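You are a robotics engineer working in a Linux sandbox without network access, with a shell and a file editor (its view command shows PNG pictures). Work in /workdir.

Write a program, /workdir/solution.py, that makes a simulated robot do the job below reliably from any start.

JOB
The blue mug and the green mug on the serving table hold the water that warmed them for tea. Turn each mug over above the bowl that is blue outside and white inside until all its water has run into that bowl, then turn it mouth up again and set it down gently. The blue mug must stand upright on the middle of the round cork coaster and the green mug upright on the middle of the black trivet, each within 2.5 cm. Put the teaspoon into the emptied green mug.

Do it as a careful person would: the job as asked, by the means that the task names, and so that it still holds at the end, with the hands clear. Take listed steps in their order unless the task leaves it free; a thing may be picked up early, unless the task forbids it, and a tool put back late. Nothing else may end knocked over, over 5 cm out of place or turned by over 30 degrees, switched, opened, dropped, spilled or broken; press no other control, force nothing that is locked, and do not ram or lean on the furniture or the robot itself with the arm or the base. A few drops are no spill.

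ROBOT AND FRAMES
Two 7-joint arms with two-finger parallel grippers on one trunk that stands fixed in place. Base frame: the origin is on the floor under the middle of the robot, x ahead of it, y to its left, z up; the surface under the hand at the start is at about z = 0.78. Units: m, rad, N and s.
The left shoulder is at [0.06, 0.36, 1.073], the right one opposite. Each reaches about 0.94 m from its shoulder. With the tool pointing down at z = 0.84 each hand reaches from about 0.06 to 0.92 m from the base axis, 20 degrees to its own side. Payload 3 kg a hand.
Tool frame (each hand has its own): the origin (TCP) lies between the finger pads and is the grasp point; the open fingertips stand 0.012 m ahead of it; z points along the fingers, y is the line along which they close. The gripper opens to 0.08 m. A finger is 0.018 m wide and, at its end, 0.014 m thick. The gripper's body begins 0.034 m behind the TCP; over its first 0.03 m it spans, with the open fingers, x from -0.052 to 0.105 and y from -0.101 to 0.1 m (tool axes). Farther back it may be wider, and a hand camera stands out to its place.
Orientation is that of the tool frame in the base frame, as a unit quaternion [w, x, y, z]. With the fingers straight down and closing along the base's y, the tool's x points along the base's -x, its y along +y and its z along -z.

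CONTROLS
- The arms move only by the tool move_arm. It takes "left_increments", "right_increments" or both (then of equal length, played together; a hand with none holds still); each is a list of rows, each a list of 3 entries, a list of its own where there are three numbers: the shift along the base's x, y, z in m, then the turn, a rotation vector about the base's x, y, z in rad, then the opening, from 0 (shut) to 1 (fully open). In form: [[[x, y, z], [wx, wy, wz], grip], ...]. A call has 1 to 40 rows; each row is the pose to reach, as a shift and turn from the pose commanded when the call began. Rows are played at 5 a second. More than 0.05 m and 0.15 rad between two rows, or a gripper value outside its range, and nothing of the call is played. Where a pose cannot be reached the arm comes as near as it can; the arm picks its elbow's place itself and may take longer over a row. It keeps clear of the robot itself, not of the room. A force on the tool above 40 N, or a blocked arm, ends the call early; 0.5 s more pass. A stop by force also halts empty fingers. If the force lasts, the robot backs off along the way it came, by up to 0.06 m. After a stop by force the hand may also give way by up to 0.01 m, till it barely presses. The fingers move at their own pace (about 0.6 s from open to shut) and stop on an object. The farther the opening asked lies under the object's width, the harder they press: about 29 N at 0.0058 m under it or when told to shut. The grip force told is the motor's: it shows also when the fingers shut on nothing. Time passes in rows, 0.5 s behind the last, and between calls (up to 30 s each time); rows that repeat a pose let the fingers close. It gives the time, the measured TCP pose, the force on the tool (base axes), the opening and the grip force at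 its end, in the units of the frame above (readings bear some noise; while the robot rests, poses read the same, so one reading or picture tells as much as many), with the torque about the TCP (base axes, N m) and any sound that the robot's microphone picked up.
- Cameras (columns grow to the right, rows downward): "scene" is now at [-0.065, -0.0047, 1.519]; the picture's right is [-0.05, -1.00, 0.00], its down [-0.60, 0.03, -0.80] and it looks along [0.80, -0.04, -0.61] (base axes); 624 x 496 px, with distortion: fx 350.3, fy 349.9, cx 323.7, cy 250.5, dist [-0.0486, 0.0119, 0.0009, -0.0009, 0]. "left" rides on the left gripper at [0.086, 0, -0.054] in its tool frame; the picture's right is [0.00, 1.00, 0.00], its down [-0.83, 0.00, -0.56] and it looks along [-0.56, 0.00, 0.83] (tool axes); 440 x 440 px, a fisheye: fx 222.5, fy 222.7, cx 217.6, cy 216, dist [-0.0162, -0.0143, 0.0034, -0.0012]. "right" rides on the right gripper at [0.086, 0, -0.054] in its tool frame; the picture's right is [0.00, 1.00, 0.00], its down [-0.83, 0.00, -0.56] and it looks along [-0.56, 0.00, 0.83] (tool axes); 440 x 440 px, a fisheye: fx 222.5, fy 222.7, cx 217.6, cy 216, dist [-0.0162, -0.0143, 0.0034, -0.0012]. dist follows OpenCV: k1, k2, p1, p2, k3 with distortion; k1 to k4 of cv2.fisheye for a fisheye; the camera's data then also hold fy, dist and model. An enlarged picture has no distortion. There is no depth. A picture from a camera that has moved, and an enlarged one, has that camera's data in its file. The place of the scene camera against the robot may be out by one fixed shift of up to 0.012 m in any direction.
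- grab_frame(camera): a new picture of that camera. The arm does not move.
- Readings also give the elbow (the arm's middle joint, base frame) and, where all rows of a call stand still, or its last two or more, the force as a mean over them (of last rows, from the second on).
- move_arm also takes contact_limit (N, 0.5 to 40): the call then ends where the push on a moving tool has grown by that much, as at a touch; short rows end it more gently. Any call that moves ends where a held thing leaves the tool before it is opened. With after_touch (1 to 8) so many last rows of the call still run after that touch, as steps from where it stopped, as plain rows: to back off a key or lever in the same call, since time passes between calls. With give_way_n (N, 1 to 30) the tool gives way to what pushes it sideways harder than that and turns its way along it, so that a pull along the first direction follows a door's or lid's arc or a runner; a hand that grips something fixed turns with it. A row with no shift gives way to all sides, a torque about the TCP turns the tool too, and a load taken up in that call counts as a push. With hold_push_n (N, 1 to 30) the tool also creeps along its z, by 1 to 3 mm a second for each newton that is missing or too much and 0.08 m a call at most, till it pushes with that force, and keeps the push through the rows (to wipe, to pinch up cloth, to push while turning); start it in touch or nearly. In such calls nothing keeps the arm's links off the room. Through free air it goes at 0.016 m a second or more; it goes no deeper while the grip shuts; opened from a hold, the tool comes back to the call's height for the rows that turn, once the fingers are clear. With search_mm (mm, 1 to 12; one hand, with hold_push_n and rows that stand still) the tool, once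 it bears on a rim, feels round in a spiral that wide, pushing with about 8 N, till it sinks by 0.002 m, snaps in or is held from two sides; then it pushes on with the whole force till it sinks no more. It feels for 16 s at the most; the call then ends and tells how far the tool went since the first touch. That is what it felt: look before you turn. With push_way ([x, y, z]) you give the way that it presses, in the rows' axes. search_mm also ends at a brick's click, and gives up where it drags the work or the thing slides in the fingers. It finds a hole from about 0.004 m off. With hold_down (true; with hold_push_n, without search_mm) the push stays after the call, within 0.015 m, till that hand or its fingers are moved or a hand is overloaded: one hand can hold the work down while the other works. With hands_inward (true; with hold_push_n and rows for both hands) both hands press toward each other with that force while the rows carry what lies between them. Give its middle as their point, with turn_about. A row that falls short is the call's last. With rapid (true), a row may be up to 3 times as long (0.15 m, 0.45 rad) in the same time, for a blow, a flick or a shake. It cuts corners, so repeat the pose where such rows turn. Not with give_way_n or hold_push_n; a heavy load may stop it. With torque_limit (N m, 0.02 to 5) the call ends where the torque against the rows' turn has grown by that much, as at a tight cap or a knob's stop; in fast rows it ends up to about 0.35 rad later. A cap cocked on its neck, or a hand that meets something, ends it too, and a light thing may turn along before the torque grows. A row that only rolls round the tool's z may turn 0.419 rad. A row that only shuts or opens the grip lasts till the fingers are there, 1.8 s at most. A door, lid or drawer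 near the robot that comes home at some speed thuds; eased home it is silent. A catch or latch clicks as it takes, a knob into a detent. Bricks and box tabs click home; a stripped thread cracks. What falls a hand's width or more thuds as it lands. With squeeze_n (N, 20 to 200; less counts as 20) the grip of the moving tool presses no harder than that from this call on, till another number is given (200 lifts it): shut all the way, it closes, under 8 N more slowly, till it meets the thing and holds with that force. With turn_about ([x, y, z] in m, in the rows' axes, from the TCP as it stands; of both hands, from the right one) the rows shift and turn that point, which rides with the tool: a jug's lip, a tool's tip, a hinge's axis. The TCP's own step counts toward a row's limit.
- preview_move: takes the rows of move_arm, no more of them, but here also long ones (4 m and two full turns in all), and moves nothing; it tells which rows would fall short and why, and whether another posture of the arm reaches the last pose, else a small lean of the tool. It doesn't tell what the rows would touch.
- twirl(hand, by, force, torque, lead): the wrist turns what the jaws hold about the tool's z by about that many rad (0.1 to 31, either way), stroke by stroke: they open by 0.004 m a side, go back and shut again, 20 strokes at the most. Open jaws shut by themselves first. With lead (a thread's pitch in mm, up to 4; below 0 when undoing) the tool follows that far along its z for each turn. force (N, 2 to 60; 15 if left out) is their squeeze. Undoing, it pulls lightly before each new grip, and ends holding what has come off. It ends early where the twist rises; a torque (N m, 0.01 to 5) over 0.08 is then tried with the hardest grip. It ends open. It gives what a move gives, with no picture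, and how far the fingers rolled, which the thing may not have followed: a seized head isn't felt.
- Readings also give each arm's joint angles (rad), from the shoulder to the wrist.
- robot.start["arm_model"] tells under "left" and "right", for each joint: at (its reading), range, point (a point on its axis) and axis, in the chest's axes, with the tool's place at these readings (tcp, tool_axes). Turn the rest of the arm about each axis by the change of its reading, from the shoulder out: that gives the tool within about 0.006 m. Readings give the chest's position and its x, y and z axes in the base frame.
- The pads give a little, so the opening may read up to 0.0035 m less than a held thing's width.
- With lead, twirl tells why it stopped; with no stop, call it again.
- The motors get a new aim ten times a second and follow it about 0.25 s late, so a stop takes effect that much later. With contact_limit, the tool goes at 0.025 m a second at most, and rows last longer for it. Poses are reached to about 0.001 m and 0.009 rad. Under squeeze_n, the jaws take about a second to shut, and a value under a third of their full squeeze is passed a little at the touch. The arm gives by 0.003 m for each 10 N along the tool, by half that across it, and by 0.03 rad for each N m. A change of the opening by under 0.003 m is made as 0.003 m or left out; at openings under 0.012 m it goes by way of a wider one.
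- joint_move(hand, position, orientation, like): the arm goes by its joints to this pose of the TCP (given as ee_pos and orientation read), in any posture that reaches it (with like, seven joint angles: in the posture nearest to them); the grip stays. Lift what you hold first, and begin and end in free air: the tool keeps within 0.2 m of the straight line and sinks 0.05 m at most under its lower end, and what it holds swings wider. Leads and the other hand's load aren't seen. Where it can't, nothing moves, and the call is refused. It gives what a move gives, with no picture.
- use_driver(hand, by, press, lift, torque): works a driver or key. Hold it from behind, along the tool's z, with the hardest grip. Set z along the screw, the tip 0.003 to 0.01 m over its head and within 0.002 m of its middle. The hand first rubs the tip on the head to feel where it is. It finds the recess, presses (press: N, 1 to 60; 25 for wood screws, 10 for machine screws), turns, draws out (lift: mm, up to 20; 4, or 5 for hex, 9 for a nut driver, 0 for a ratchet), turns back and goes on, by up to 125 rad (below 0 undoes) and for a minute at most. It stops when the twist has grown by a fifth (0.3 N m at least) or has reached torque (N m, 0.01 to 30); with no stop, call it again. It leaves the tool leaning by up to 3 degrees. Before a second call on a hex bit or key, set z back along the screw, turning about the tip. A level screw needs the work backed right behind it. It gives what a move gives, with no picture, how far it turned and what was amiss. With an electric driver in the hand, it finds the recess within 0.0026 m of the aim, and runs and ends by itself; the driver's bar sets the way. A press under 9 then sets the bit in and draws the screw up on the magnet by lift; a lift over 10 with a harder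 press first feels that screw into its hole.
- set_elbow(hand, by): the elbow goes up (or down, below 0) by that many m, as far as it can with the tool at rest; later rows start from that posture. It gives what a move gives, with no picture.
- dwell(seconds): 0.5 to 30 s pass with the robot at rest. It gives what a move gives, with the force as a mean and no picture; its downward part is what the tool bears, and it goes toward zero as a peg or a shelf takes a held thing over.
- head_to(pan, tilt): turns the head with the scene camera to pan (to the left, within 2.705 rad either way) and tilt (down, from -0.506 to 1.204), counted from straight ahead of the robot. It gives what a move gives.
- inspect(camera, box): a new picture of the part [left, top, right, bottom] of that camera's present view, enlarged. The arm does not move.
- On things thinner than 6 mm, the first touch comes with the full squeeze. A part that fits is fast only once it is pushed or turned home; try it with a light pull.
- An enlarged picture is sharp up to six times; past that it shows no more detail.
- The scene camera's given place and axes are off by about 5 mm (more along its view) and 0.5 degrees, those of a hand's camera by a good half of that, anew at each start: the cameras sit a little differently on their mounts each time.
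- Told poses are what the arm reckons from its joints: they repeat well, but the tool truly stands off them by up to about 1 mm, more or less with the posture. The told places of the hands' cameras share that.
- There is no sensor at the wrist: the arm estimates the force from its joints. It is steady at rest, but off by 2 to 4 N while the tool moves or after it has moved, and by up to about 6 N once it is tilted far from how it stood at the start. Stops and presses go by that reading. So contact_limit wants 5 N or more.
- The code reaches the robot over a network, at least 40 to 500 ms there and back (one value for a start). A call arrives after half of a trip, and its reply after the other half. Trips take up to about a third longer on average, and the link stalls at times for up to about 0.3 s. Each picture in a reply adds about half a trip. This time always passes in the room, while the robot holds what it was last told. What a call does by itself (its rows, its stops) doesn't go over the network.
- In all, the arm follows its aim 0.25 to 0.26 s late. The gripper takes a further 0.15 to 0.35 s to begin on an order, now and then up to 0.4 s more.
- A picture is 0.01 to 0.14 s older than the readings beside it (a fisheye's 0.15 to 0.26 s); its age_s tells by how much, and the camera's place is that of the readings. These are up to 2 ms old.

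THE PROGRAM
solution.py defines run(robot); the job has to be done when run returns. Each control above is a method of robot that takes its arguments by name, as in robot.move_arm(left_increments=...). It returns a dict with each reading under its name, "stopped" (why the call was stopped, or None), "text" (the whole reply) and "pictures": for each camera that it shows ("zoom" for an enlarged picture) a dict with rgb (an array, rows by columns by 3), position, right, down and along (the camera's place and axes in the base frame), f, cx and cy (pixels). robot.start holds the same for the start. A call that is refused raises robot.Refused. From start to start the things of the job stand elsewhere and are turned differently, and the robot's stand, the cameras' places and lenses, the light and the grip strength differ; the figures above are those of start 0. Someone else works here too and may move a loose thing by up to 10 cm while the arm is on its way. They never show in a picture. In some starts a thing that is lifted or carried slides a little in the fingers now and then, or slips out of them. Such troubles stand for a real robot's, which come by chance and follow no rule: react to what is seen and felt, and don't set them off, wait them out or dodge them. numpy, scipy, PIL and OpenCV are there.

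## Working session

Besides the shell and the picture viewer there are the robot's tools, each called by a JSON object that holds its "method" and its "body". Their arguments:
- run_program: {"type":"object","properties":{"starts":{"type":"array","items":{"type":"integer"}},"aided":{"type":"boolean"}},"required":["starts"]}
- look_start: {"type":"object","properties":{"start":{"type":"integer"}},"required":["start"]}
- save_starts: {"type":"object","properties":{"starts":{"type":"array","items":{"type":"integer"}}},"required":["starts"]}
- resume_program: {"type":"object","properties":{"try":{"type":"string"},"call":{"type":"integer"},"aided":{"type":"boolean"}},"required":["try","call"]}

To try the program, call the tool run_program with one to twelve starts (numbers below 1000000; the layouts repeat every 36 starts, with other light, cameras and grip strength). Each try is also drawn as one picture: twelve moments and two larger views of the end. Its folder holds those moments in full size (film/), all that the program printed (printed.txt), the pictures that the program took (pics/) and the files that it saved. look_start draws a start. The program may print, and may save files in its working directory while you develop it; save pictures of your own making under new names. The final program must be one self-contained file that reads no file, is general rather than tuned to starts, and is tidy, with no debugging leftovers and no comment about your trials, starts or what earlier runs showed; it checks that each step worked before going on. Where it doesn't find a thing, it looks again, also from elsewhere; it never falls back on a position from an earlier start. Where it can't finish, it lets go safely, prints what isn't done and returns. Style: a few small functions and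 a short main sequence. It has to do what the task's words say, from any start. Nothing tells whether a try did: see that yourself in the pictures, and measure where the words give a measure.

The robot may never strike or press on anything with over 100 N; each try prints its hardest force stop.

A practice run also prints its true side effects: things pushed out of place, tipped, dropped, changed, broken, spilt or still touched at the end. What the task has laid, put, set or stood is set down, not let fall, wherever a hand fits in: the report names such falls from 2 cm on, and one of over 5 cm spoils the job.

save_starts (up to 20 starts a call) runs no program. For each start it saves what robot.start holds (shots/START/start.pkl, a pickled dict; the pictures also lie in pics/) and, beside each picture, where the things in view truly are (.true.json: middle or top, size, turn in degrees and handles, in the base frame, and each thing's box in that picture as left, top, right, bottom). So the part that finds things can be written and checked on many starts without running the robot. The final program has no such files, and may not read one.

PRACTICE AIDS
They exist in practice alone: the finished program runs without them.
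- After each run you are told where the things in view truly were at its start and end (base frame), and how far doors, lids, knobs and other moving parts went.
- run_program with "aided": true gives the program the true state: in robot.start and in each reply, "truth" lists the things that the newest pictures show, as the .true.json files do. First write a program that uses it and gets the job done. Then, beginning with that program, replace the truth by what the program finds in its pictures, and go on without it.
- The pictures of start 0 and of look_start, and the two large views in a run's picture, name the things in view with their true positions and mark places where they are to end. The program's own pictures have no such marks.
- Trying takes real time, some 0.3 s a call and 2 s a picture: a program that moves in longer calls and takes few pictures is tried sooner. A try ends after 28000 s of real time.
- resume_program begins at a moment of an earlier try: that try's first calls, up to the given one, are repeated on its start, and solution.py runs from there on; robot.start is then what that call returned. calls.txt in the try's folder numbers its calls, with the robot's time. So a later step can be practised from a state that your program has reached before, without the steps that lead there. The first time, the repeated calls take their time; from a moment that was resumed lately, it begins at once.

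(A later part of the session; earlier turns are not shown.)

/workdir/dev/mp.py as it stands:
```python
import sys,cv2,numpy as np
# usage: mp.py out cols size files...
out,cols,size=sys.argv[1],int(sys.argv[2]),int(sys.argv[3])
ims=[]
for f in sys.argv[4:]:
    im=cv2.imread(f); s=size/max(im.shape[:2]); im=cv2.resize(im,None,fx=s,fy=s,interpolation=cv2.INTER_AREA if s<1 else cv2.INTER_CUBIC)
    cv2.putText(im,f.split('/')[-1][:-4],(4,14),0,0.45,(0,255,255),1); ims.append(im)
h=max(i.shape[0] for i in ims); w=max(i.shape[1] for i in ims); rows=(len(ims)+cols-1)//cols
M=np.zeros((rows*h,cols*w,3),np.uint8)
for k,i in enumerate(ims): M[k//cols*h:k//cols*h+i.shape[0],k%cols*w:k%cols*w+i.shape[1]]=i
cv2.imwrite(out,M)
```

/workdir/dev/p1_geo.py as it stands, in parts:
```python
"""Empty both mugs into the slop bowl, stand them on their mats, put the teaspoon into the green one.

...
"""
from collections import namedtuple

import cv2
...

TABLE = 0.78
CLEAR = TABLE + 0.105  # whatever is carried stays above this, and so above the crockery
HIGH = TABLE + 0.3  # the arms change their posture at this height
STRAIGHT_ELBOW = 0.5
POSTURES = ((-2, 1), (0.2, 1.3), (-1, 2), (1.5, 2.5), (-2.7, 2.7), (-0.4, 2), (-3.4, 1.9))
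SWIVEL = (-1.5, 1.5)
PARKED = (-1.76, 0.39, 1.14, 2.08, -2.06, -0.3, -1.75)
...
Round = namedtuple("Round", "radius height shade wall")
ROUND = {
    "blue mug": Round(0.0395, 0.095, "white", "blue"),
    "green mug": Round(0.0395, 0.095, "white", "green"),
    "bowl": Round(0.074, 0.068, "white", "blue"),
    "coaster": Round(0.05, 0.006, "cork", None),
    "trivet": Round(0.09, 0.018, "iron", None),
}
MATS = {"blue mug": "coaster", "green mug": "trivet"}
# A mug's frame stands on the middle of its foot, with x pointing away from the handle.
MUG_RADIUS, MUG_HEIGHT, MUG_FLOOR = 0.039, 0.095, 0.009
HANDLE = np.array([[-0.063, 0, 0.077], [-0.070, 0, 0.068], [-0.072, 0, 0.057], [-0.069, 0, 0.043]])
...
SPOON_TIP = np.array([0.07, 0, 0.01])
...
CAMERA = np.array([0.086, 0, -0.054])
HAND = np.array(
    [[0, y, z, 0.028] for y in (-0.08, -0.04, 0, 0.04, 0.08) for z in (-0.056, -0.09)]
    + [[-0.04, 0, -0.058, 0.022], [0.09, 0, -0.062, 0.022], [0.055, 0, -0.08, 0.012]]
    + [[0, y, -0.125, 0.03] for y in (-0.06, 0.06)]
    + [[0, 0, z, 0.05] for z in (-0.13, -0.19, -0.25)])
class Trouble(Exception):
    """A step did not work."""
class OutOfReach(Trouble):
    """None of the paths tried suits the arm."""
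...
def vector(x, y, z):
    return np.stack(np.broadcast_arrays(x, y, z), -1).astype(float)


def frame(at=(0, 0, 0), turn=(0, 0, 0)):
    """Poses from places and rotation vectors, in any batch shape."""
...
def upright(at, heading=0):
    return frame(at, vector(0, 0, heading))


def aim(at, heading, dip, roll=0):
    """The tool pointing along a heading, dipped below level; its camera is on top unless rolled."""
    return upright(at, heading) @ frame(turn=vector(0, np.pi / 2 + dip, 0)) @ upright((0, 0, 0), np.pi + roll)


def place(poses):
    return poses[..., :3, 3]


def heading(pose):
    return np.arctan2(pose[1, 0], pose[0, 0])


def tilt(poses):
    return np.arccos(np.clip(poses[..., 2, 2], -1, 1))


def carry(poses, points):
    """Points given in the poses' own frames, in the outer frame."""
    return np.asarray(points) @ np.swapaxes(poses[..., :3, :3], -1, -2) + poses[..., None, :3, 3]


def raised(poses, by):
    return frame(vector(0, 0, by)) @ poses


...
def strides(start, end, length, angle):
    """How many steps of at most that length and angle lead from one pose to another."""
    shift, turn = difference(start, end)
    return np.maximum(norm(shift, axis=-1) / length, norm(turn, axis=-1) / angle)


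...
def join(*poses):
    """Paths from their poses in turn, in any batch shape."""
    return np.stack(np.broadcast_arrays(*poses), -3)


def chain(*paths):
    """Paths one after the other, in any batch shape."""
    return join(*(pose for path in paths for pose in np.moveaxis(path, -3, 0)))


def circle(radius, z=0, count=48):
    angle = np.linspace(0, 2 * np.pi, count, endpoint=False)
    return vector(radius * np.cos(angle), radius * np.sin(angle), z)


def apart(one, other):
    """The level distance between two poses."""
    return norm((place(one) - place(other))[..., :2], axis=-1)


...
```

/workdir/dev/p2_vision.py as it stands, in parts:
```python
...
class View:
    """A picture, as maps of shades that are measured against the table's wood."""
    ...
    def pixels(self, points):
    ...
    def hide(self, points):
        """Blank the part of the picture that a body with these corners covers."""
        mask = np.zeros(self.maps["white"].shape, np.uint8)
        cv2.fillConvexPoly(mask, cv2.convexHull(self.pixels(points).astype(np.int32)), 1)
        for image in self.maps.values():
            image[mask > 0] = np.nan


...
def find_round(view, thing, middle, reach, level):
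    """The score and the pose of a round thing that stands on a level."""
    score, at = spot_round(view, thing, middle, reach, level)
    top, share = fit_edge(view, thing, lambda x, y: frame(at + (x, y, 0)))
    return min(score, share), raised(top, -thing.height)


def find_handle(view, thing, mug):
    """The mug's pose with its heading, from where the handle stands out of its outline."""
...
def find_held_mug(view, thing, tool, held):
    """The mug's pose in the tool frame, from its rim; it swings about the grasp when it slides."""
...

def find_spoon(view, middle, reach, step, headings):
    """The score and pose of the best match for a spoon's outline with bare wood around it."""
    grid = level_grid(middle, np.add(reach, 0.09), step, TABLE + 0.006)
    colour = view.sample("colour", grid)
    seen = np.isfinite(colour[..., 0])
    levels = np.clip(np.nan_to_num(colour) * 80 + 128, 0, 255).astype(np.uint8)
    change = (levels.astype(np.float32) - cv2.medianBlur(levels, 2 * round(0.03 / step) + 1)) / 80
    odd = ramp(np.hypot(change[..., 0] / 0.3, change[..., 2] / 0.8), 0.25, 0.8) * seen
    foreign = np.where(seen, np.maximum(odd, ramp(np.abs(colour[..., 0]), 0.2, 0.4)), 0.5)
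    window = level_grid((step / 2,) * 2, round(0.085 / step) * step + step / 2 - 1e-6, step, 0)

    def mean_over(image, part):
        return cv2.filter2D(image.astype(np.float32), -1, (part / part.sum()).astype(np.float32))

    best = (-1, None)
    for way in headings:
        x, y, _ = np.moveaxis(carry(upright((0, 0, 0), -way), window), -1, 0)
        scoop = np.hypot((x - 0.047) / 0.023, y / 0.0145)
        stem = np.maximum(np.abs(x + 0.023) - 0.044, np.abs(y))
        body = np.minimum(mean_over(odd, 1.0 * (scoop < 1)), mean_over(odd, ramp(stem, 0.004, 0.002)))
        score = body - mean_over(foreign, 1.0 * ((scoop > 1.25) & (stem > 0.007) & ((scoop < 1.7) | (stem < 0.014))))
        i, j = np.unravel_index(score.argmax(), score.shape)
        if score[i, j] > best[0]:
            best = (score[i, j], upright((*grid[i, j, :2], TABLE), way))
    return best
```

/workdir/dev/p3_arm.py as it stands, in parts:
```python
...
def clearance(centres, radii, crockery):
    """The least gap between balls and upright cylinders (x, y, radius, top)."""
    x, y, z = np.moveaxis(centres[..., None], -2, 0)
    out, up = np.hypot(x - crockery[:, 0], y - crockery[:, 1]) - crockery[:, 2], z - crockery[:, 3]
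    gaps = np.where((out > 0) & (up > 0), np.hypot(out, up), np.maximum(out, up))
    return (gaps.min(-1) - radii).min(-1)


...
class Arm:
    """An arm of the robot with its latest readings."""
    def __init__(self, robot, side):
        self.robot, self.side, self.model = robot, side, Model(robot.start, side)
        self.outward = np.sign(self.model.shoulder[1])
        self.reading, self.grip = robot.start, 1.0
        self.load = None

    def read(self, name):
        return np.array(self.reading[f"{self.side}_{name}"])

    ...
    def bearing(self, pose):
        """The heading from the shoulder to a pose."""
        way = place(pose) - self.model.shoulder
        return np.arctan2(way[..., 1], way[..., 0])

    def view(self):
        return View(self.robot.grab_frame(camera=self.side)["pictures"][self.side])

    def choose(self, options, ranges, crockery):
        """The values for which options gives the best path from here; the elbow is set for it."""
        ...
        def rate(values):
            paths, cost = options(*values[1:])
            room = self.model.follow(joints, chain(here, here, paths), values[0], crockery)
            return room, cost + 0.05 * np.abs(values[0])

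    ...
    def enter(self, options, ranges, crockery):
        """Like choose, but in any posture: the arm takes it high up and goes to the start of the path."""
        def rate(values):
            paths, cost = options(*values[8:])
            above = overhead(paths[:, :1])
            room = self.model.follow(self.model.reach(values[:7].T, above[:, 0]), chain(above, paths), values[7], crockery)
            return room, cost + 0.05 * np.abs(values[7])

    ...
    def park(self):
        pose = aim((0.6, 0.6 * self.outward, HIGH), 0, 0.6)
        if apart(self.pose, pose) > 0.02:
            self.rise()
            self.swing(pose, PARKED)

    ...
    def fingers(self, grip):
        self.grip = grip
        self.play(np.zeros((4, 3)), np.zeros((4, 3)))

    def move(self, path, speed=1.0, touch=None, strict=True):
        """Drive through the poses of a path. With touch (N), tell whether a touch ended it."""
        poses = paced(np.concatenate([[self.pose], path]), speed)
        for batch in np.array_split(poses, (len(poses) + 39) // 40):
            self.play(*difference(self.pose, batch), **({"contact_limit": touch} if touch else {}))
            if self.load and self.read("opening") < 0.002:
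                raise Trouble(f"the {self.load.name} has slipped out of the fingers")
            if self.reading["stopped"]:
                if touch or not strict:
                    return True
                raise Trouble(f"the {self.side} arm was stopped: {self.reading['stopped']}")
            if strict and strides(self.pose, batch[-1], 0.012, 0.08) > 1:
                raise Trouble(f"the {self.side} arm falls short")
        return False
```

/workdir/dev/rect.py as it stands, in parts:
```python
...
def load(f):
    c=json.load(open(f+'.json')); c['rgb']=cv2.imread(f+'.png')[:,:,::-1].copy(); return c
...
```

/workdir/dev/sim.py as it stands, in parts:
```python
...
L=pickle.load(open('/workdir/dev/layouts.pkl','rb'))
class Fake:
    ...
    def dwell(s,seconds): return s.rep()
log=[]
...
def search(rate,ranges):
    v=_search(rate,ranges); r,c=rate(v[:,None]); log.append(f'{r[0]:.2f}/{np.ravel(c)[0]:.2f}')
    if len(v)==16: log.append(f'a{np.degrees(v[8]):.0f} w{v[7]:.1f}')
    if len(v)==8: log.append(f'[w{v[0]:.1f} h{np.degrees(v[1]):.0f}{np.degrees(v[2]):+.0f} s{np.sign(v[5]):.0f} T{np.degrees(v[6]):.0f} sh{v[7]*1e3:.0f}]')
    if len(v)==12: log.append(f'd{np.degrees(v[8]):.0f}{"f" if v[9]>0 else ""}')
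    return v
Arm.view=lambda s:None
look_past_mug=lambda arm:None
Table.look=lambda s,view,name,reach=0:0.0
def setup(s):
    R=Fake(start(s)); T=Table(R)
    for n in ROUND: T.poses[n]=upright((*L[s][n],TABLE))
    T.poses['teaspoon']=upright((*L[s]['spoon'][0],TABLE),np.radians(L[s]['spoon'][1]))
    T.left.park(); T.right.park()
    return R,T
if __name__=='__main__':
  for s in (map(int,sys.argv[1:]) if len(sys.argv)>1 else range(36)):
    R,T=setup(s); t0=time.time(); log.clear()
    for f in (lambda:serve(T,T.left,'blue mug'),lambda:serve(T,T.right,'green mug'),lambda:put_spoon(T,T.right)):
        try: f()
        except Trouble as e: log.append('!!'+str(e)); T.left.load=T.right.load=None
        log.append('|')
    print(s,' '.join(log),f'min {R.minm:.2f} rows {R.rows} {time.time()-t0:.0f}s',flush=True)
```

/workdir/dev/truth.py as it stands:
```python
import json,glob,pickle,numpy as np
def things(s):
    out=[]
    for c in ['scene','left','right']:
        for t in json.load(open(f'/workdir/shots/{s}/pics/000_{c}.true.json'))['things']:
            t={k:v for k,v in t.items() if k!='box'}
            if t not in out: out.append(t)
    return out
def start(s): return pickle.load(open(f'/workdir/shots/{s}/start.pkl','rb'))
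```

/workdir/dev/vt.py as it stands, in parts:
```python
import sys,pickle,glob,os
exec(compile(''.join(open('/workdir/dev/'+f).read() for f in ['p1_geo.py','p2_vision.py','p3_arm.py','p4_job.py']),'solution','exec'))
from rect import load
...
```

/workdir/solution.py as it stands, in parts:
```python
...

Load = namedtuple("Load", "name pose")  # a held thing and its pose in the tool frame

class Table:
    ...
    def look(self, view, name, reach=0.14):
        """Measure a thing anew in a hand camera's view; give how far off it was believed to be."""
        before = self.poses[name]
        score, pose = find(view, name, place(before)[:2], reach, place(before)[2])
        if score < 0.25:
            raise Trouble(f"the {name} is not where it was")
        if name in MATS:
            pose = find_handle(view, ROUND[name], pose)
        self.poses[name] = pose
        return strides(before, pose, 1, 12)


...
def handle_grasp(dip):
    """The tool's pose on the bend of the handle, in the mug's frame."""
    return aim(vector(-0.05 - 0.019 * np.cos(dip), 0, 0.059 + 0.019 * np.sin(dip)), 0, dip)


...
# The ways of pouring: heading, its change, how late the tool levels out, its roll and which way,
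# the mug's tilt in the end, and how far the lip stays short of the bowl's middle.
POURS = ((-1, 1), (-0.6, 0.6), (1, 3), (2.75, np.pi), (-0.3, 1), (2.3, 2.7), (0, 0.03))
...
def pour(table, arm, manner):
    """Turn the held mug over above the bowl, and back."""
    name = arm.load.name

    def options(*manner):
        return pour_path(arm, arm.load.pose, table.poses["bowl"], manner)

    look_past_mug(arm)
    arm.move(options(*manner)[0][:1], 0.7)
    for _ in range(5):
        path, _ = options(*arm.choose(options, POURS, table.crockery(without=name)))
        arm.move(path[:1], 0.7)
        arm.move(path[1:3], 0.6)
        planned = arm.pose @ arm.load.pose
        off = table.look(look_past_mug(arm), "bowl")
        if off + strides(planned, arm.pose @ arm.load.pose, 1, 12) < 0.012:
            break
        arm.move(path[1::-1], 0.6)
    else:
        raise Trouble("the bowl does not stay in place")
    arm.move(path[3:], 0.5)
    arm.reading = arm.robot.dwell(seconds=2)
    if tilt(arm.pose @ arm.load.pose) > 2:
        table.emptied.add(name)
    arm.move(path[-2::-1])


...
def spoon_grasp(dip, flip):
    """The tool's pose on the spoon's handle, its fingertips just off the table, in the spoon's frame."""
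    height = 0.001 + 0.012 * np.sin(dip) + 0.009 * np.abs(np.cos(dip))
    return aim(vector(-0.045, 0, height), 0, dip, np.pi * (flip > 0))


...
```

View /tmp/a.png

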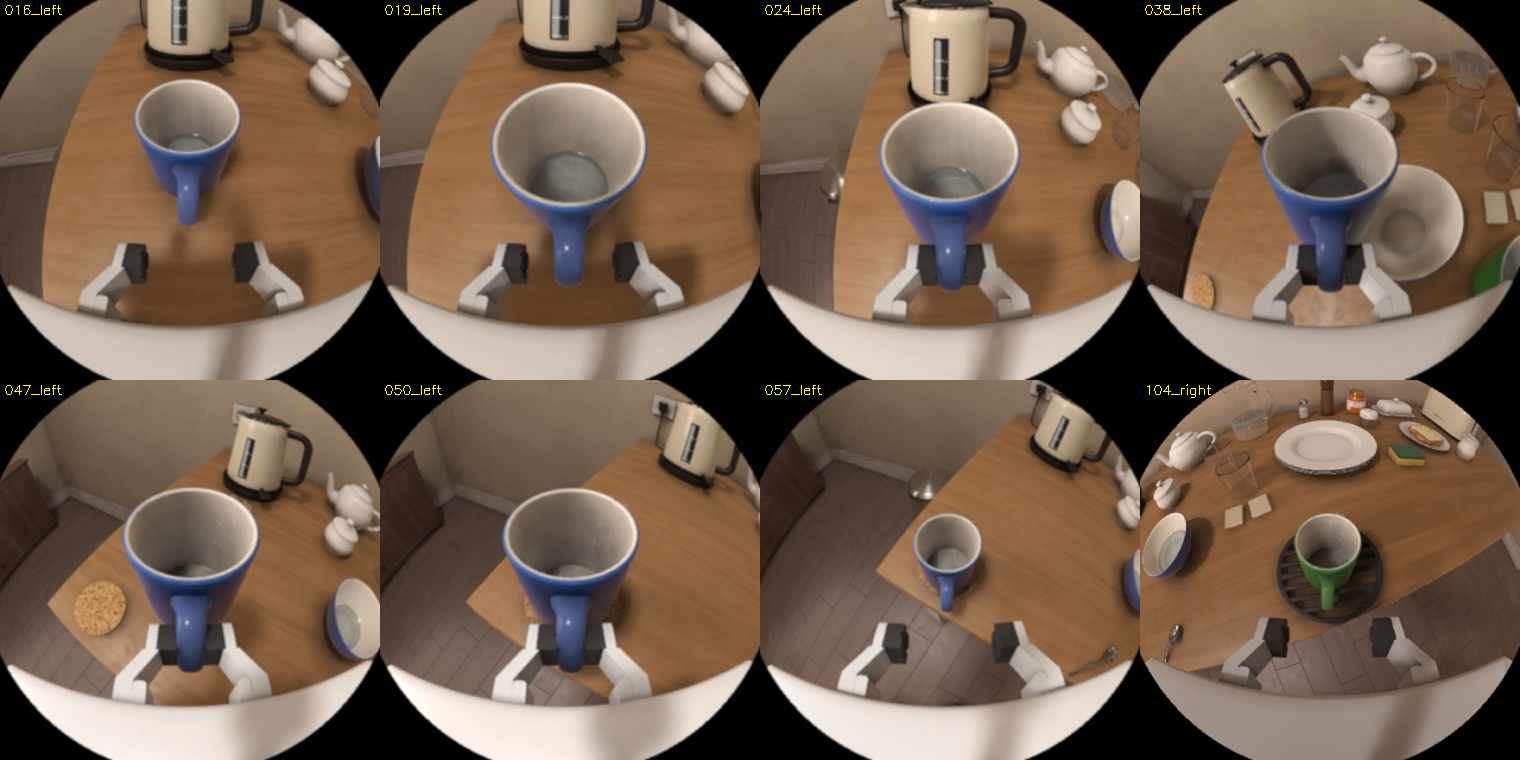

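```bash
cd /workdir/dev; cp p4_job.py p4_old.py; cat > p4_job.py <<'E'
# ---------------------------------------------------------------- the table

Load = namedtuple("Load", "name pose")  # a held thing and its pose in the tool frame


class Table:
    """Where the things stand as last seen, and what has been done with them."""

    def __init__(self, robot):
        self.robot, self.arms = robot, (Arm(robot, "left"), Arm(robot, "right"))
        self.poses, self.unseen = {}, set()
        self.emptied, self.spoon_in_mug = set(), False

    def crockery(self, without=None):
        """What the hands must miss, as upright cylinders (x, y, radius, top); the table comes first."""
        rows = [(0, 0, 9, TABLE)]
        for name, pose in self.poses.items():
            if name in ROUND and name != without:
                rows.append((*pose[:2, 3], ROUND[name].radius + 0.002, pose[2, 3] + ROUND[name].height))
                if name in MATS:
                    rows.append((*carry(pose, HANDLE)[0, :2], 0.015, pose[2, 3] + 0.085))
        return np.array(rows)

    def level(self, pose):
        """The height of what a mug there stands on."""
        mats = [mat for mat in MATS.values() if mat in self.poses and apart(pose, self.poses[mat]) < ROUND[mat].radius]
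        return TABLE + max((ROUND[mat].height for mat in mats), default=0)

    def find(self, view, name, middle, reach):
        """The score and the pose of the best match for a thing."""
        if name == "teaspoon":
            return find_spoon(view, middle, reach)
        score, pose = find_round(view, ROUND[name], middle, reach, TABLE)
        if name in MATS and self.level(pose) > TABLE:
            return find_round(view, ROUND[name], place(pose)[:2], 0.04, self.level(pose))
        return score, pose

    def overviews(self):
        """Views of the whole table: the head's, and after that each hand's from above."""
        self.robot.head_to(pan=0, tilt=0.72)
        whole = View(self.robot.grab_frame(camera="scene")["pictures"]["scene"])
        boxes = whole.pixels(vector(0.76, (0.33, -0.03, -0.4), TABLE + 0.03))[:, None] + [[-100, -80], [100, 80]]
        yield [View(self.robot.inspect(camera="scene", box=[int(edge) for edge in box.flat])["pictures"]["zoom"])
               for box in boxes]
        for arm in self.arms:
            arm.swing(aim((0.6, 0.22 * arm.outward, HIGH), 0, 0.7), PARKED)
            view = arm.view()
            arm.park()
            yield [view]

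    def survey(self):
        """Find all the things anew, with the arms out of the way."""
        for arm in self.arms:
            arm.park()
        missing = [*ROUND, "teaspoon"]
        for views in self.overviews():
            for name in missing.copy():
                score, pose = max((self.find(view, name, *TABLE_TOP) for view in views), key=lambda match: match[0])
                if score > 0.38:
                    known = name in MATS and name in self.poses
                    self.poses[name] = upright(place(pose), heading(self.poses[name])) if known else pose
                    missing.remove(name)
            self.spoon_in_mug &= "teaspoon" in missing
            self.unseen = set(missing) - ({"teaspoon"} if self.spoon_in_mug else set())
            if not self.unseen:
                break

    def need(self, *names):
        for name in self.unseen.intersection(names):
            raise Trouble(f"the {name} is nowhere to be seen")

    def look(self, view, name, handle=False):
        """Measure a thing in a hand camera's view; give how far off it was believed to be."""
        before = self.poses[name]
        score, pose = self.find(view, name, place(before)[:2], 0.14)
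        if score < 0.3:
            raise Trouble(f"the {name} is not where it was")
        if name in MATS:
            pose = find_handle(view, ROUND[name], pose) if handle else upright(place(pose), heading(before))
        self.poses[name] = pose
        return strides(before, pose, 1, 12)

    def send_arm(self, name, goal, options, ranges):
        """Start an arm on the best of these paths to a thing; the arm nearer the goal has the first try."""
        for arm in sorted(self.arms, key=lambda arm: norm(arm.model.shoulder - place(self.poses[goal]))):
            with suppress(OutOfReach):
                return arm, arm.enter(partial(options, arm), ranges, self.crockery(without=name))
        raise OutOfReach(f"neither arm can take the {name} where it has to go")


# ---------------------------------------------------------------- taking and laying down

def backed(tools, by):
    return tools @ frame((0, 0, -by))


def sighting(arm, tools, target, ahead):
    """The tool's poses, shifted level so that its camera sees the target beside what it holds."""
    eye = carry(tools, [CAMERA])[..., 0, :]
    ray = tools[..., :3, :3] @ np.array([-ahead, 0, 0.7]) + 0.5 * tools[..., :3, 1] * -np.sign(tools[..., 1:2, 1] * arm.outward)
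    shift = target - eye - ray * (target[2] - eye[..., 2:]) / np.minimum(ray[..., 2:], -0.5)
    return frame(shift * (1, 1, 0)) @ tools


def look_past_load(arm):
    """The view of what lies around the held thing; it also shows how a mug sits in the fingers."""
    view, (name, held) = arm.view(), arm.load
    if name in MATS:
        arm.load = Load(name, find_held_mug(view, ROUND[name], arm.pose, held))
    view.hide(carry(arm.pose @ arm.load.pose, MUG_OUTLINE if name in MATS else SPOON_OUTLINE))
    return view


def pick_up(table, arm, name, grasp, widths):
    """Close in on a thing, measuring it anew at each halt, and take it."""
    for back, leeway in ((0.05, 0.05), (0.008, 0.012), (0, 0.008)):
        if table.look(arm.view(), name, handle=True) > leeway:
            raise Trouble(f"the {name} is not where the hand was going")
        arm.move([backed(table.poses[name] @ grasp, back)], 0.6 if back else 0.1, touch=None if back else 6)
    arm.fingers(0)
    if not widths[0] < arm.read("opening") < widths[1]:
        raise Trouble(f"the fingers missed the {name}")
    arm.load = Load(name, inv(grasp))
    arm.move([raised(arm.pose, 0.02)], 0.25)


def let_go(arm):
    arm.load = None
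    arm.fingers(OPEN)
    arm.move([backed(arm.pose, 0.06)], 0.5, strict=False)


def lay_down(table, arm, goal, strict=True):
    """Bring the held thing over its goal, lower it gently till it touches, and let go."""
    table.poses[arm.load.name] = goal
    tool = goal @ inv(arm.load.pose)
    arm.move([raised(tool, max(place(arm.pose)[2] - place(tool)[2], 0.02)), raised(tool, 0.02)], 0.7, strict=strict)
    if strict:
        look_past_load(arm)
    tool = goal @ inv(arm.load.pose)
    arm.move([raised(tool, 0.01)], 0.3, strict=strict)
    if not arm.move([raised(tool, -0.02)], 0.07, touch=5, strict=strict) and strict:
        raise Trouble(f"the {arm.load.name} found nothing to stand on")
    let_go(arm)


def free_hands(table):
    """After a mishap: put back whatever is still held, and draw the hands away."""
    for arm in table.arms:
        with suppress(Trouble, table.robot.Refused):
            if arm.load:
                lay_down(table, arm, table.poses[arm.load.name], strict=False)
        if arm.grip < OPEN or place(arm.pose)[2] < CLEAR + 0.05:
            let_go(arm)


# ---------------------------------------------------------------- the mugs

# The ways of pouring: heading, its change, how late the tool levels out, its roll and which way,
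# the mug's tilt in the end, and how far the lip stays short of the bowl's middle.
POURS = ((-1, 1), (-0.6, 0.6), (1, 3), (2.75, np.pi), (-0.3, 1), (2.3, 2.7), (0, 0.03))
TURNS = ((-1.2, 1.2),)


def handle_grasp(dip):
    """The tool's pose on the bend of the handle, in the mug's frame."""
    return aim(vector(-0.05 - 0.0155 * np.cos(dip), 0, 0.059 + 0.0155 * np.sin(dip)), 0, dip)


def pour_paths(table, arm, held, *manner):
    """Paths that roll a held mug over with its lowest lip above the bowl, and their costs."""
    start, swing, delay, roll, sense, turned, short = np.asarray(manner)[..., None]
    bowl = table.poses["bowl"]
    done, way = np.linspace(0, 1, 15), arm.bearing(bowl)
    level = np.arctan2(-held[..., 2, 2], held[..., 0, 2])[..., None]
    dip = level + (np.pi - turned - 2 * level) * done ** delay
    tools = aim((0, 0, 0), way + start + swing * done, dip, np.copysign(roll, sense * arm.outward) * done)
    mugs = tools @ held[..., None, :, :]
    axis = mugs[..., :3, 2]
    down = axis * axis[..., 2:] - (0, 0, 1)
    down[..., 0, :] = down[..., 1, :] * (1, 1, 0)
    down /= norm(down, axis=-1, keepdims=True)
    heel = place(mugs) + MUG_RADIUS * down
    lip = heel + MUG_HEIGHT * axis
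    hand = (carry(tools, HAND[:, :3])[..., 2] - HAND[:, 3]).min(-1) + 0.01
    rise = CLEAR - np.min([lip[..., 2], heel[..., 2], hand], 0)
    shift = place(bowl) - short[..., None] * vector(np.cos(way), np.sin(way), 0) - 0.01 * down[..., 5:6, :] - lip
    shift[..., 2] = rise
    fall = (lip[..., 2] + rise - CLEAR)[..., 6:10].max(-1)
    beyond = np.maximum((place(mugs) + shift)[..., 0].max(-1) + MUG_RADIUS - place(bowl)[0] - 0.08, 0)
    return frame(shift) @ tools, 3 * (fall + beyond + short[..., 0]) - 0.15 * turned[..., 0]


def mat_spot(table, arm, name, turn):
    """The mug's pose on the middle of its mat, with the handle that far from pointing at the arm."""
    top = raised(table.poses[MATS[name]], ROUND[MATS[name]].height)
    return upright(place(top), arm.bearing(top) + turn)


def stand_paths(table, arm, name, held, turn):
    """Paths that sight a mug's mat and stand the mug on it, and their costs."""
    middle = place(mat_spot(table, arm, name, 0))
    tool = mat_spot(table, arm, name, turn) @ inv(held)
    above = raised(tool, CLEAR + 0.01 - middle[2])
    return join(sighting(arm, above, middle, 0.7), above, tool, backed(tool, 0.06)), 0.1 * np.abs(turn)


def take_mug(table, name):
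    """Take a mug by its handle, with an arm and in a posture that also suit what comes next."""
    full, mug = name not in table.emptied, table.poses[name]

    def options(arm, dip, *manner):
        tool, held = mug @ handle_grasp(dip), inv(handle_grasp(dip))
        onward, cost = pour_paths(table, arm, held, *manner) if full else stand_paths(table, arm, name, held, *manner)
        survey = mug @ aim((-0.11, 0, 0.29), 0, 0.6) @ frame(-CAMERA)
        path = join(survey, backed(tool, 0.05), tool, raised(tool, 0.11), onward[..., 0, :, :])
        return chain(path, onward), cost + 0.3 * np.abs(dip - 0.6)

    arm, (dip, *manner) = table.send_arm(name, MATS[name], options, ((0.45, 1.2), *(POURS if full else TURNS)))
    pick_up(table, arm, name, handle_grasp(dip), (0.008, 0.02))
    look_past_load(arm)
    arm.move([raised(arm.pose, 0.09)], 0.5)
    look_past_load(arm)
    return arm, manner


def pour(table, arm, manner):
    """Turn the held mug over above the bowl, and back. It is sighted past the half-tilted mug."""
    name = arm.load.name

    def options(*manner):
        return pour_paths(table, arm, arm.load.pose, *manner)

    arm.move(options(*manner)[0][:1], 0.7)
    manner = arm.choose(options, POURS, table.crockery(without=name))
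    for _ in range(5):
        path = options(*manner)[0]
        arm.move(path[:3], 0.6)
        planned = arm.pose @ arm.load.pose
        off = table.look(look_past_load(arm), "bowl") + strides(planned, arm.pose @ arm.load.pose, 1, 12)
        if off < 0.02:
            break
        arm.move(path[1::-1], 0.6)
        manner = arm.choose(options, POURS, table.crockery(without=name))
    else:
        raise Trouble("the bowl does not stay in place")
    path = options(*manner)[0]
    try:
        arm.move(path[2:], 0.5)
        arm.reading = arm.robot.dwell(seconds=2)
        turned = arm.pose
    finally:
        arm.move(path[strides(arm.pose, path, 1, 1).argmin()::-1], strict=False)
    look_past_load(arm)
    if tilt(turned @ arm.load.pose) < 2:
        raise Trouble(f"the {name} was not turned over far enough")
    table.emptied.add(name)


def set_down(table, arm):
    """Stand the held mug on the middle of its mat."""
    name = arm.load.name

    def options(turn):
        return stand_paths(table, arm, name, arm.load.pose, turn)

    for _ in range(3):
        turn, = arm.choose(options, TURNS, table.crockery(without=name))
        arm.move(options(turn)[0][:1])
        if table.look(look_past_load(arm), MATS[name]) < 0.04:
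            return lay_down(table, arm, mat_spot(table, arm, name, turn))
    raise Trouble(f"the {MATS[name]} does not stay in place")


def serve(table, name):
    table.need(name, MATS[name], "bowl")
    arm, manner = take_mug(table, name)
    if name not in table.emptied:
        pour(table, arm, manner)
    set_down(table, arm)


def is_served(table, name):
    seen = table.unseen.isdisjoint((name, MATS[name]))
    return name in table.emptied and seen and apart(table.poses[name], table.poses[MATS[name]]) < 0.017


# ---------------------------------------------------------------- the teaspoon

INSERTIONS = ((-4, 4), (-0.3, 0.3))  # the way the spoon's back faces, and its lean


def spoon_grasp(dip, flip):
    """The tool's pose on the spoon's handle, its fingertips just off the table, in the spoon's frame."""
    height = 0.001 + 0.012 * np.sin(dip) + 0.009 * np.abs(np.cos(dip))
    return aim(vector(-0.045, 0, height), 0, dip, np.pi * (flip > 0))


def insert_paths(table, arm, held, way, lean):
    """Paths that sight the green mug and lower a held spoon to its floor, scoop first, and their costs."""
    mug = place(table.poses["green mug"])
    tip = upright(mug, way) @ frame(vector(0.03 * lean, 0, MUG_FLOOR), vector(0, np.pi / 2 - lean, 0))
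    tool = tip @ frame(-SPOON_TIP) @ inv(held)
    above = raised(tool, 0.12)
    path = join(sighting(arm, above, mug + (0, 0, MUG_HEIGHT), 0.2), above, tool, backed(tool, 0.06))
    return path, 0.3 * np.abs(np.abs(lean) - 0.25)


def take_spoon(table, goal, onward, ranges):
    """Take the spoon by its handle, with an arm and in a posture that also suit the onward paths."""

    def options(arm, dip, flip, *manner):
        tool = table.poses["teaspoon"] @ spoon_grasp(dip, flip)
        paths, cost = onward(arm, inv(spoon_grasp(dip, flip)), *manner)
        return chain(join(backed(tool, 0.13), tool, raised(tool, 0.15)), paths), cost + 0.1 * np.abs(dip - 1.2)

    arm, (dip, flip, *manner) = table.send_arm("teaspoon", goal, options, ((0.8, 1.6), (-1, 1), *ranges))
    pick_up(table, arm, "teaspoon", spoon_grasp(dip, flip), (0.002, 0.016))
    arm.move([raised(arm.pose, 0.13)], 0.6)
    return arm, manner


def lay_spoon_ready(table):
    """Lay the spoon on a free spot from which the arm on the green mug's side can take it there."""
    mug = table.poses["green mug"]
    side = np.sign(place(mug)[1])

    def spot(x, y, way):
        return upright(vector(place(table.poses["trivet"])[0] + x, side * y, TABLE), -side * way)

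    def options(arm, held, x, y, way):
        tool = spot(x, y, way) @ inv(held)
        gap = clearance(carry(spot(x, y, way), SPOON_OUTLINE), 0, table.crockery()[1:])
        return join(raised(tool, 0.15), tool, backed(tool, 0.06)), 30 * np.maximum(0.04 - gap, 0) - y + 0.1 * np.abs(way - 0.9)

    arm, manner = take_spoon(table, "teaspoon", options, ((-0.02, 0.05), (-0.1, 0.1), (0.3, 1.7)))
    lay_down(table, arm, spot(*manner))


def put_spoon(table):
    """Lower the spoon into the green mug, and let go once it stands there."""
    table.need("teaspoon", "green mug")
    if "green mug" not in table.emptied:
        raise Trouble("the green mug is not empty yet")
    try:
        arm, _ = take_spoon(table, "green mug", partial(insert_paths, table), INSERTIONS)
    except OutOfReach:
        return lay_spoon_ready(table)

    def options(*manner):
        return insert_paths(table, arm, arm.load.pose, *manner)

    for _ in range(3):
        manner = arm.choose(options, INSERTIONS, table.crockery())
        arm.move(options(*manner)[0][:1])
        if table.look(look_past_load(arm), "green mug") < 0.04:
            break
    else:
        raise Trouble("the green mug does not stay in place")
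    _, above, tool, _ = options(*manner)[0]
    arm.move([above])
    look_past_load(arm)
    arm.move([raised(tool, -0.004)], 0.2, touch=5)
    if place(arm.pose)[2] > place(tool)[2] + 0.025:
        arm.move([above], 0.5)
        raise Trouble("the teaspoon met something on its way into the mug")
    look_past_load(arm)
    let_go(arm)
    table.spoon_in_mug = True


# ---------------------------------------------------------------- the job

def open_steps(table):
    """What is still to be done, in order."""
    steps = {f"empty the {name} and stand it on the {mat}": partial(serve, name=name)
             for name, mat in MATS.items() if not is_served(table, name)}
    if not table.spoon_in_mug:
        steps["put the teaspoon into the green mug"] = put_spoon
    return steps


def run(robot):
    table, tries = Table(robot), Counter()
    while True:
        table.survey()
        steps = open_steps(table)
        task = next((task for task in steps if tries[task] < 5), None)
        if task is None:
            break
        tries[task] += 1
        try:
            steps[task](table)
        except (Trouble, robot.Refused) as trouble:
            print(f"Trying to {task}: {trouble}.")
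            free_hands(table)
    print("Not done: " + "; ".join(steps) + "." if steps else "Done.")
E
python3 - <<'E'
import re
p=open('p1_geo.py').read()
p=p.replace("from collections import namedtuple\n","from collections import Counter, namedtuple\nfrom contextlib import suppress\nfrom functools import partial\n")
p=p.replace("TABLE = 0.78\n","TABLE = 0.78\nTABLE_TOP = (0.78, -0.04), (0.3, 0.68)  # the middle of the part that is searched, and its reach in x and y\n")
p=p.replace("STRAIGHT_ELBOW = 0.5\n","OPEN = 0.55\nSTRAIGHT_ELBOW = 0.5\n")
p=p.replace('''    "blue mug": Round(0.0395, 0.095, "white", "blue"),
    "green mug": Round(0.0395, 0.095, "white", "green"),
    "bowl": Round(0.074, 0.068, "white", "blue"),
    "coaster": Round(0.05, 0.006, "cork", None),
    "trivet": Round(0.09, 0.018, "iron", None),
''','''    "coaster": Round(0.05, 0.006, "cork", None),
    "trivet": Round(0.09, 0.018, "iron", None),
    "bowl": Round(0.074, 0.068, "white", "blue"),
    "blue mug": Round(0.0395, 0.095, "white", "blue"),
    "green mug": Round(0.0395, 0.095, "white", "green"),
''')
p+='''MUG_OUTLINE = np.r_[circle(MUG_RADIUS + 0.002), circle(MUG_RADIUS + 0.002, MUG_HEIGHT)]
SPOON_OUTLINE = circle(1, 0.007, 16) * (0.055, 0.02, 1) + (0.02, 0, 0)


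'''
open('p1_geo.py','w').write(p)
p=open('p2_vision.py').read()
p=p.replace("def find_spoon(view, middle, reach, step, headings):","def find_spoon(view, middle, reach, step=0.002):").replace("for way in headings:","for way in np.radians(np.arange(0, 360, 4)):")
open('p2_vision.py','w').write(p)
p=open('p3_arm.py').read()
p=p.replace("self.reading, self.grip = robot.start, 1.0","self.reading, self.grip = robot.start, OPEN")
open('p3_arm.py','w').write(p)
E
tail -12 p1_geo.py
```

```text
    return norm((place(one) - place(other))[..., :2], axis=-1)


def spread(count, *ranges, seed=0):
    """Columns of values scattered over the given ranges."""
    return np.random.default_rng(seed).uniform(*np.transpose(ranges), (count, len(ranges))).T


MUG_OUTLINE = np.r_[circle(MUG_RADIUS + 0.002), circle(MUG_RADIUS + 0.002, MUG_HEIGHT)]
SPOON_OUTLINE = circle(1, 0.007, 16) * (0.055, 0.02, 1) + (0.02, 0, 0)
```

```bash
cd /workdir/dev; python3 - <<'E'
p=open('p4_job.py').read()
def rep(a,b):
    global p
    assert p.count(a)==1,(p.count(a),a)
    p=p.replace(a,b)
rep('''    eye = carry(tools, [CAMERA])[..., 0, :]
    ray = tools[..., :3, :3] @ np.array([-ahead, 0, 0.7]) + 0.5 * tools[..., :3, 1] * -np.sign(tools[..., 1:2, 1] * arm.outward)
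''','''    eye, ray = carry(tools, [CAMERA])[..., 0, :], tools[..., :3, :3] @ (-inward, -0.5 * arm.outward, 0.7)
''')
rep("def sighting(arm, tools, target, ahead):","def sighting(arm, tools, target, inward):")
rep('''    above = raised(tool, 0.12)
    path = join(sighting(arm, above, mug + (0, 0, MUG_HEIGHT), 0.2), above, tool, backed(tool, 0.06))
''','''    flat = upright(mug + (0, 0, 0.2), way) @ inv(held)
    path = join(sighting(arm, flat, mug + (0, 0, MUG_HEIGHT), 0.35), raised(tool, 0.12), tool, backed(tool, 0.06))
''')
rep('''        score, pose = find_round(view, ROUND[name], middle, reach, TABLE)
        if name in MATS and self.level(pose) > TABLE:
''','''        level = self.poses[name][2, 3] if name in self.poses else TABLE
        score, pose = find_round(view, ROUND[name], middle, reach, level)
        if name in MATS and abs(self.level(pose) - level) > 0.001:
''')
rep("self.poses, self.unseen = {}, set()","self.poses, self.unseen = {}, {*THINGS}")
rep('''        for arm in self.arms:
            arm.park()
        missing = [*ROUND, "teaspoon"]
''','''        missing, self.unseen = [*THINGS], {*THINGS}
        for arm in self.arms:
            arm.park()
''')
rep(p[p.index("def run(robot):"):],'''def attempt(table, task, step):
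    try:
        step(table)
    except (Trouble, table.robot.Refused) as trouble:
        print(f"Trying to {task}: {trouble}.")
        free_hands(table)


def run(robot):
    table, tries = Table(robot), Counter()
    while True:
        attempt(table, "find the things", Table.survey)
        steps = open_steps(table)
        task = next((task for task in steps if tries[task] < TRIES), None)
        if task is None:
            break
        tries[task] += 1
        attempt(table, task, steps[task])
    print("Not done: " + "; ".join(steps) + "." if steps else "Done.")
''')
open('p4_job.py','w').write(p)
p=open('p1_geo.py').read()
rep('MATS = {"blue','THINGS = (*ROUND, "teaspoon")\nMATS = {"blue')
rep("OPEN = 0.55\n","OPEN = 0.55\nTRIES = 6\n")
open('p1_geo.py','w').write(p)
p=open('p3_arm.py').read()
rep('''                raise Trouble(f"the {self.load.name} has slipped out of the fingers")
''','''                name, self.load = self.load.name, None
                raise Trouble(f"the {name} has slipped out of the fingers")
''')
open('p3_arm.py','w').write(p)

p=open('sim.py').read()
a=p.index("Arm.view=lambda")
p=p[:a]+'''Arm.view=lambda s:None
look_past_load=lambda arm:None
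Table.look=lambda s,view,name,handle=0:0.0
def _survey(T):
    for a in T.arms: a.park()
    T.unseen=set()
Table.survey=_survey
_move=Arm.move
def _mv(s,path,speed=1.0,touch=None,strict=True):
    if touch and speed==0.07: path=[raised(path[0],.02)]
    _move(s,path,speed,None,strict); return bool(touch)
Arm.move=_mv
_enter=Arm.enter
def _en(s,*a):
    log.append(s.side[0].upper())
    try: return _enter(s,*a)
    except OutOfReach: log.append('x'); raise
Arm.enter=_en
_init=Table.__init__
def _in(T,R):
    _init(T,R); s=R.layout
    for n in ROUND: T.poses[n]=upright((*s[n],TABLE))
    T.poses['teaspoon']=upright((*s['spoon'][0],TABLE),np.radians(s['spoon'][1]))
Table.__init__=_in
_print=print
print=lambda *a,**k:log.append('<'+a[0]+'>')
if __name__=='__main__':
  for s in (map(int,sys.argv[1:]) if len(sys.argv)>1 else range(36)):
    R=Fake(start(s%36)); R.layout=dict(L[s%36]); t0=time.time(); log.clear()
    if s>=36:
        g=np.random.default_rng(s); n=['blue mug','green mug','bowl','coaster','trivet','spoon'][g.integers(6)]
        for _ in range(100):
            a=g.uniform(0,7); d=g.uniform(.05,.1)*np.array([np.cos(a),np.sin(a)])
            at=np.array(R.layout[n][0] if n=='spoon' else R.layout[n])+d
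            rad=lambda k: .06 if k=='spoon' else ROUND[k].radius+.01
            if at[0]>.6 and all(norm(at-np.array(v[0] if k=='spoon' else v))>rad(k)+rad(n) for k,v in R.layout.items() if k!=n): break
        R.layout[n]=(at,R.layout[n][1]+g.uniform(-30,30)) if n=='spoon' else at
        log.append(f'{n}{d}')
    run(R)
    _print(s,' '.join(log),f'min {R.minm:.2f} rows {R.rows} {time.time()-t0:.0f}s',flush=True)
'''
p=p.replace("log.append(f'{r[0]:.2f}/{np.ravel(c)[0]:.2f}')","log.append(f'{r[0]:.2f}')")
p=p.replace("    if len(v)==16: log.append(f'a{np.degrees(v[8]):.0f} w{v[7]:.1f}')\n","    if len(v)==16: log.append(f'a{np.degrees(v[8]):.0f}')\n    if len(v)==13: log.append(f'lay{v[8:]}')\n")
p=p[:p.index("    if len(v)==8:")]+p[p.index("    if len(v)==12:"):]
open('sim.py','w').write(p)
E
cat > dbg.py <<'E'


# ---- dev only
import pickle as _pk, traceback as _tb, time as _time
np.set_printoptions(precision=3, suppress=True, linewidth=220)
_D = {"truth": [], "n": 0, "log": [], "f": open("dbg.txt", "w")}


def _p(*a):
    print(*a, file=_D["f"], flush=True)


class _Spy:
    def __init__(s, robot):
        s._r, s.start, s.Refused = robot, robot.start, robot.Refused

    def __getattr__(s, name):
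        def call(**kw):
            _D["n"] += 1
            try:
                r = getattr(s._r, name)(**kw)
            except s.Refused as e:
                _p("   REFUSED", name, e)
                raise
            if r.get("truth"):
                _D["truth"] = r["truth"]
            side = kw.get("hand") or ("left" if "left_increments" in kw else "right" if "right_increments" in kw else None)
            if side:
                _p(f"   #{_D['n']} {r['clock']:.0f}s {name[:5]} {side[0]} {len(kw.get(side + '_increments', []))}", np.array(r[side + "_ee_pos"]),
                   np.round(r[side + "_joint angles"], 2), "F", np.array(r[side + "_wrist_force"]), "op", r[side + "_opening"], r[side + "_gripper_force"],
                   "STOP " + str(r["stopped"]) if r["stopped"] else "", [l for l in r["text"].split("\n") if "sound" in l.lower() or "heard" in l.lower()] or "")
            for cam, pic in r.get("pictures", {}).items():
                _D["pic"] = (cam, {k: v for k, v in pic.items()})
            return r
        return call


def _tpose(t):
    y = np.radians(t.get("yaw", 0))
    c = np.array(t["centre"])
    if t["name"] == "mug":
        c = c - 0.018 * np.array([np.cos(y), np.sin(y), 0])
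    return c


def _true(name, at):
    ts = [t for t in _D["truth"] if t["name"].split()[-1] == name.split()[-1] and "centre" in t]
    if not ts:
        return ""
    t = min(ts, key=lambda t: norm(_tpose(t)[:2] - at[:2]))
    return f"err {((at - _tpose(t)) * 1e3).round(1)} yaw {t.get('yaw')} tilt {t.get('tilt')} z {t.get('foot_top_z')}"


_find, _search, _run, _look, _past, _survey, _print = Table.find, search, run, Table.look, look_past_load, Table.survey, print


def _find2(self, view, name, middle, reach):
    score, pose = _find(self, view, name, middle, reach)
    if reach == 0.14 or score > 0.3:
        _p(f" #{_D['n']} find {name} {score:.2f}", place(pose), f"h {np.degrees(heading(pose)):.0f}", _true(name, place(pose)))
    return score, pose


def look_past_load(arm):
    before = arm.load
    try:
        return _past(arm)
    finally:
        name, new = arm.load
        thing = arm.pose @ new
        mid = carry(thing, [(0, 0, 0.0475 if name in MATS else 0.007)])[0]
        _p(f" #{_D['n']} held {name}", place(new) * 1e3, f"dip {np.degrees(np.arctan2(-new[2, 2], new[0, 2])):.1f} tilt {np.degrees(tilt(thing)):.0f} h {np.degrees(heading(thing)):.0f}", _true(name, mid))
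        _D["log"].append((_D["n"], "held", name, arm.pose, before.pose, new, _D["truth"], _D["pic"]))


def search(rate, ranges):
    v = _search(rate, ranges)
    r, c = rate(v[:, None])
    _p(f" plan room {r[0]:.2f} cost {np.ravel(c)[0]:.2f}", v[7:] if len(v) > 8 else v)
    return v


def _look2(self, view, name, *a, **k):
    off = _look(self, view, name, *a, **k)
    _p(f"  look {name} off {off * 1e3:.1f} heading {np.degrees(heading(self.poses[name])):.1f}")
    return off


def _survey2(self):
    _survey(self)
    _p("SURVEY unseen", self.unseen, [f"{n} {apart(self.poses[n], self.poses[m]) * 1e3:.0f}" for n, m in MATS.items() if n in self.poses and m in self.poses])


def print(*a, **k):
    if not k:
        _print("PRINT", *a, file=_D["f"])
    _print(*a, **k)


Table.find, Table.look, Table.survey = _find2, _look2, _survey2


def run(robot):
    try:
        _run(_Spy(robot))
    except Exception:
        _tb.print_exc()
    _pk.dump(_D["log"], open("log.pkl", "wb"))
E
export OMP_NUM_THREADS=1 OPENBLAS_NUM_THREADS=1; (python3 sim.py 0 15 21 24 > o1 2>&1 & python3 sim.py 25 32 33 5 > o2 2>&1; wait); cat o1 o2
```

```text
0 L 0.34 a36 0.33 0.35 R 0.35 a34 0.35 0.35 R 0.33 d70 0.35 <Done.> min 0.33 rows 502 31s
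15 L 0.33 a35 0.36 0.35 R 0.24 a35 0.21 0.29 R x L x L 0.36 lay[ 1.35  0.42 -0.02  0.1   0.39] R 0.28 d55 0.34 <Done.> min 0.20 rows 631 43s
21 L 0.33 a35 0.35 0.35 R 0.19 a34 0.23 0.34 R x L x L x R x <Trying to put the teaspoon into the green mug: neither arm can take the teaspoon where it has to go.> R x L x L x R x <Trying to put the teaspoon into the green mug: neither arm can take the teaspoon where it has to go.> R x L x L x R x <Trying to put the teaspoon into the green mug: neither arm can take the teaspoon where it has to go.> R x L x L x R x <Trying to put the teaspoon into the green mug: neither arm can take the teaspoon where it has to go.> R x L x L x R x <Trying to put the teaspoon into the green mug: neither arm can take the teaspoon where it has to go.> R x L x L x R x <Trying to put the teaspoon into the green mug: neither arm can take the teaspoon where it has to go.> <Not done: put the teaspoon into the green mug.> min 0.26 rows 392 60s
24 L 0.26 a36 0.33 0.35 R 0.23 a31 0.22 0.28 R x L x R x L x <Trying to put the teaspoon into the green mug: neither arm can take the teaspoon where it has to go.> R x L x R x L x <Trying to put the teaspoon into the green mug: neither arm can take the teaspoon where it has to go.> R x L x R x L x <Trying to put the teaspoon into the green mug: neither arm can take the teaspoon where it has to go.> R x L x R x L x <Trying to put the teaspoon into the green mug: neither arm can take the teaspoon where it has to go.> R x L x R x L x <Trying to put the teaspoon into the green mug: neither arm can take the teaspoon where it has to go.> R x L x R x L x <Trying to put the teaspoon into the green mug: neither arm can take the teaspoon where it has to go.> <Not done: put the teaspoon into the green mug.> min 0.22 rows 402 55s
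25 L 0.30 a34 0.36 0.35 R 0.14 a34 0.21 0.14 R x L x L 0.35 lay[ 1.41 -0.71  0.    0.06  0.71] R 0.27 d76 0.29 <Done.> min 0.20 rows 614 42s
32 L 0.27 a37 0.29 0.35 R 0.33 a33 0.30 0.35 R x L x L 0.36 lay[ 1.35 -0.59  0.01 -0.01  0.9 ] R 0.25 d81f 0.26 <Done.> min 0.27 rows 638 41s
33 L 0.30 a35 0.35 0.35 R 0.31 a30 0.35 0.35 R x L x L 0.35 lay[ 1.3   1.   -0.02  0.1   0.39] R 0.30 d57 0.34 <Done.> min 0.26 rows 616 41s
5 L 0.22 a35 0.35 0.30 R 0.25 a29 0.34 0.35 R 0.10 d46 0.37 <Done.> min 0.24 rows 520 29s
```

```bash
cd /workdir/dev; python3 - <<'E'
from truth import *
import collections
c=collections.Counter()
for s in range(36):
    T=things(s)
    for t in T: c[t['name']]+=1
    o=[(t['name'],t['centre'][:2]) for t in T if t['name'] not in('mug','slop bowl','coaster','trivet','teaspoon') and 'centre' in t]
    if s in (0,2,4,7,13,17,21,22,24,26,30,32): print(s,o)
print(c)
E
python3 mp.py /tmp/a.png 2 700 ../shots/21/pics/000_scene.png ../shots/24/pics/000_scene.png
```

```text
0 [('tea bag', [0.833, -0.172]), ('tea bag', [0.834, -0.234]), ('tumbler', [0.91, -0.205])]
2 []
4 []
7 []
13 []
17 []
21 []
22 []
24 []
26 []
30 [('tea bag', [0.884, -0.284]), ('tea bag', [0.883, -0.222])]
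32 []
Counter({'mug': 72, 'coaster': 58, 'trivet': 55, 'slop bowl': 36, 'teaspoon': 36, 'tea bag': 12, 'tumbler': 1})
```

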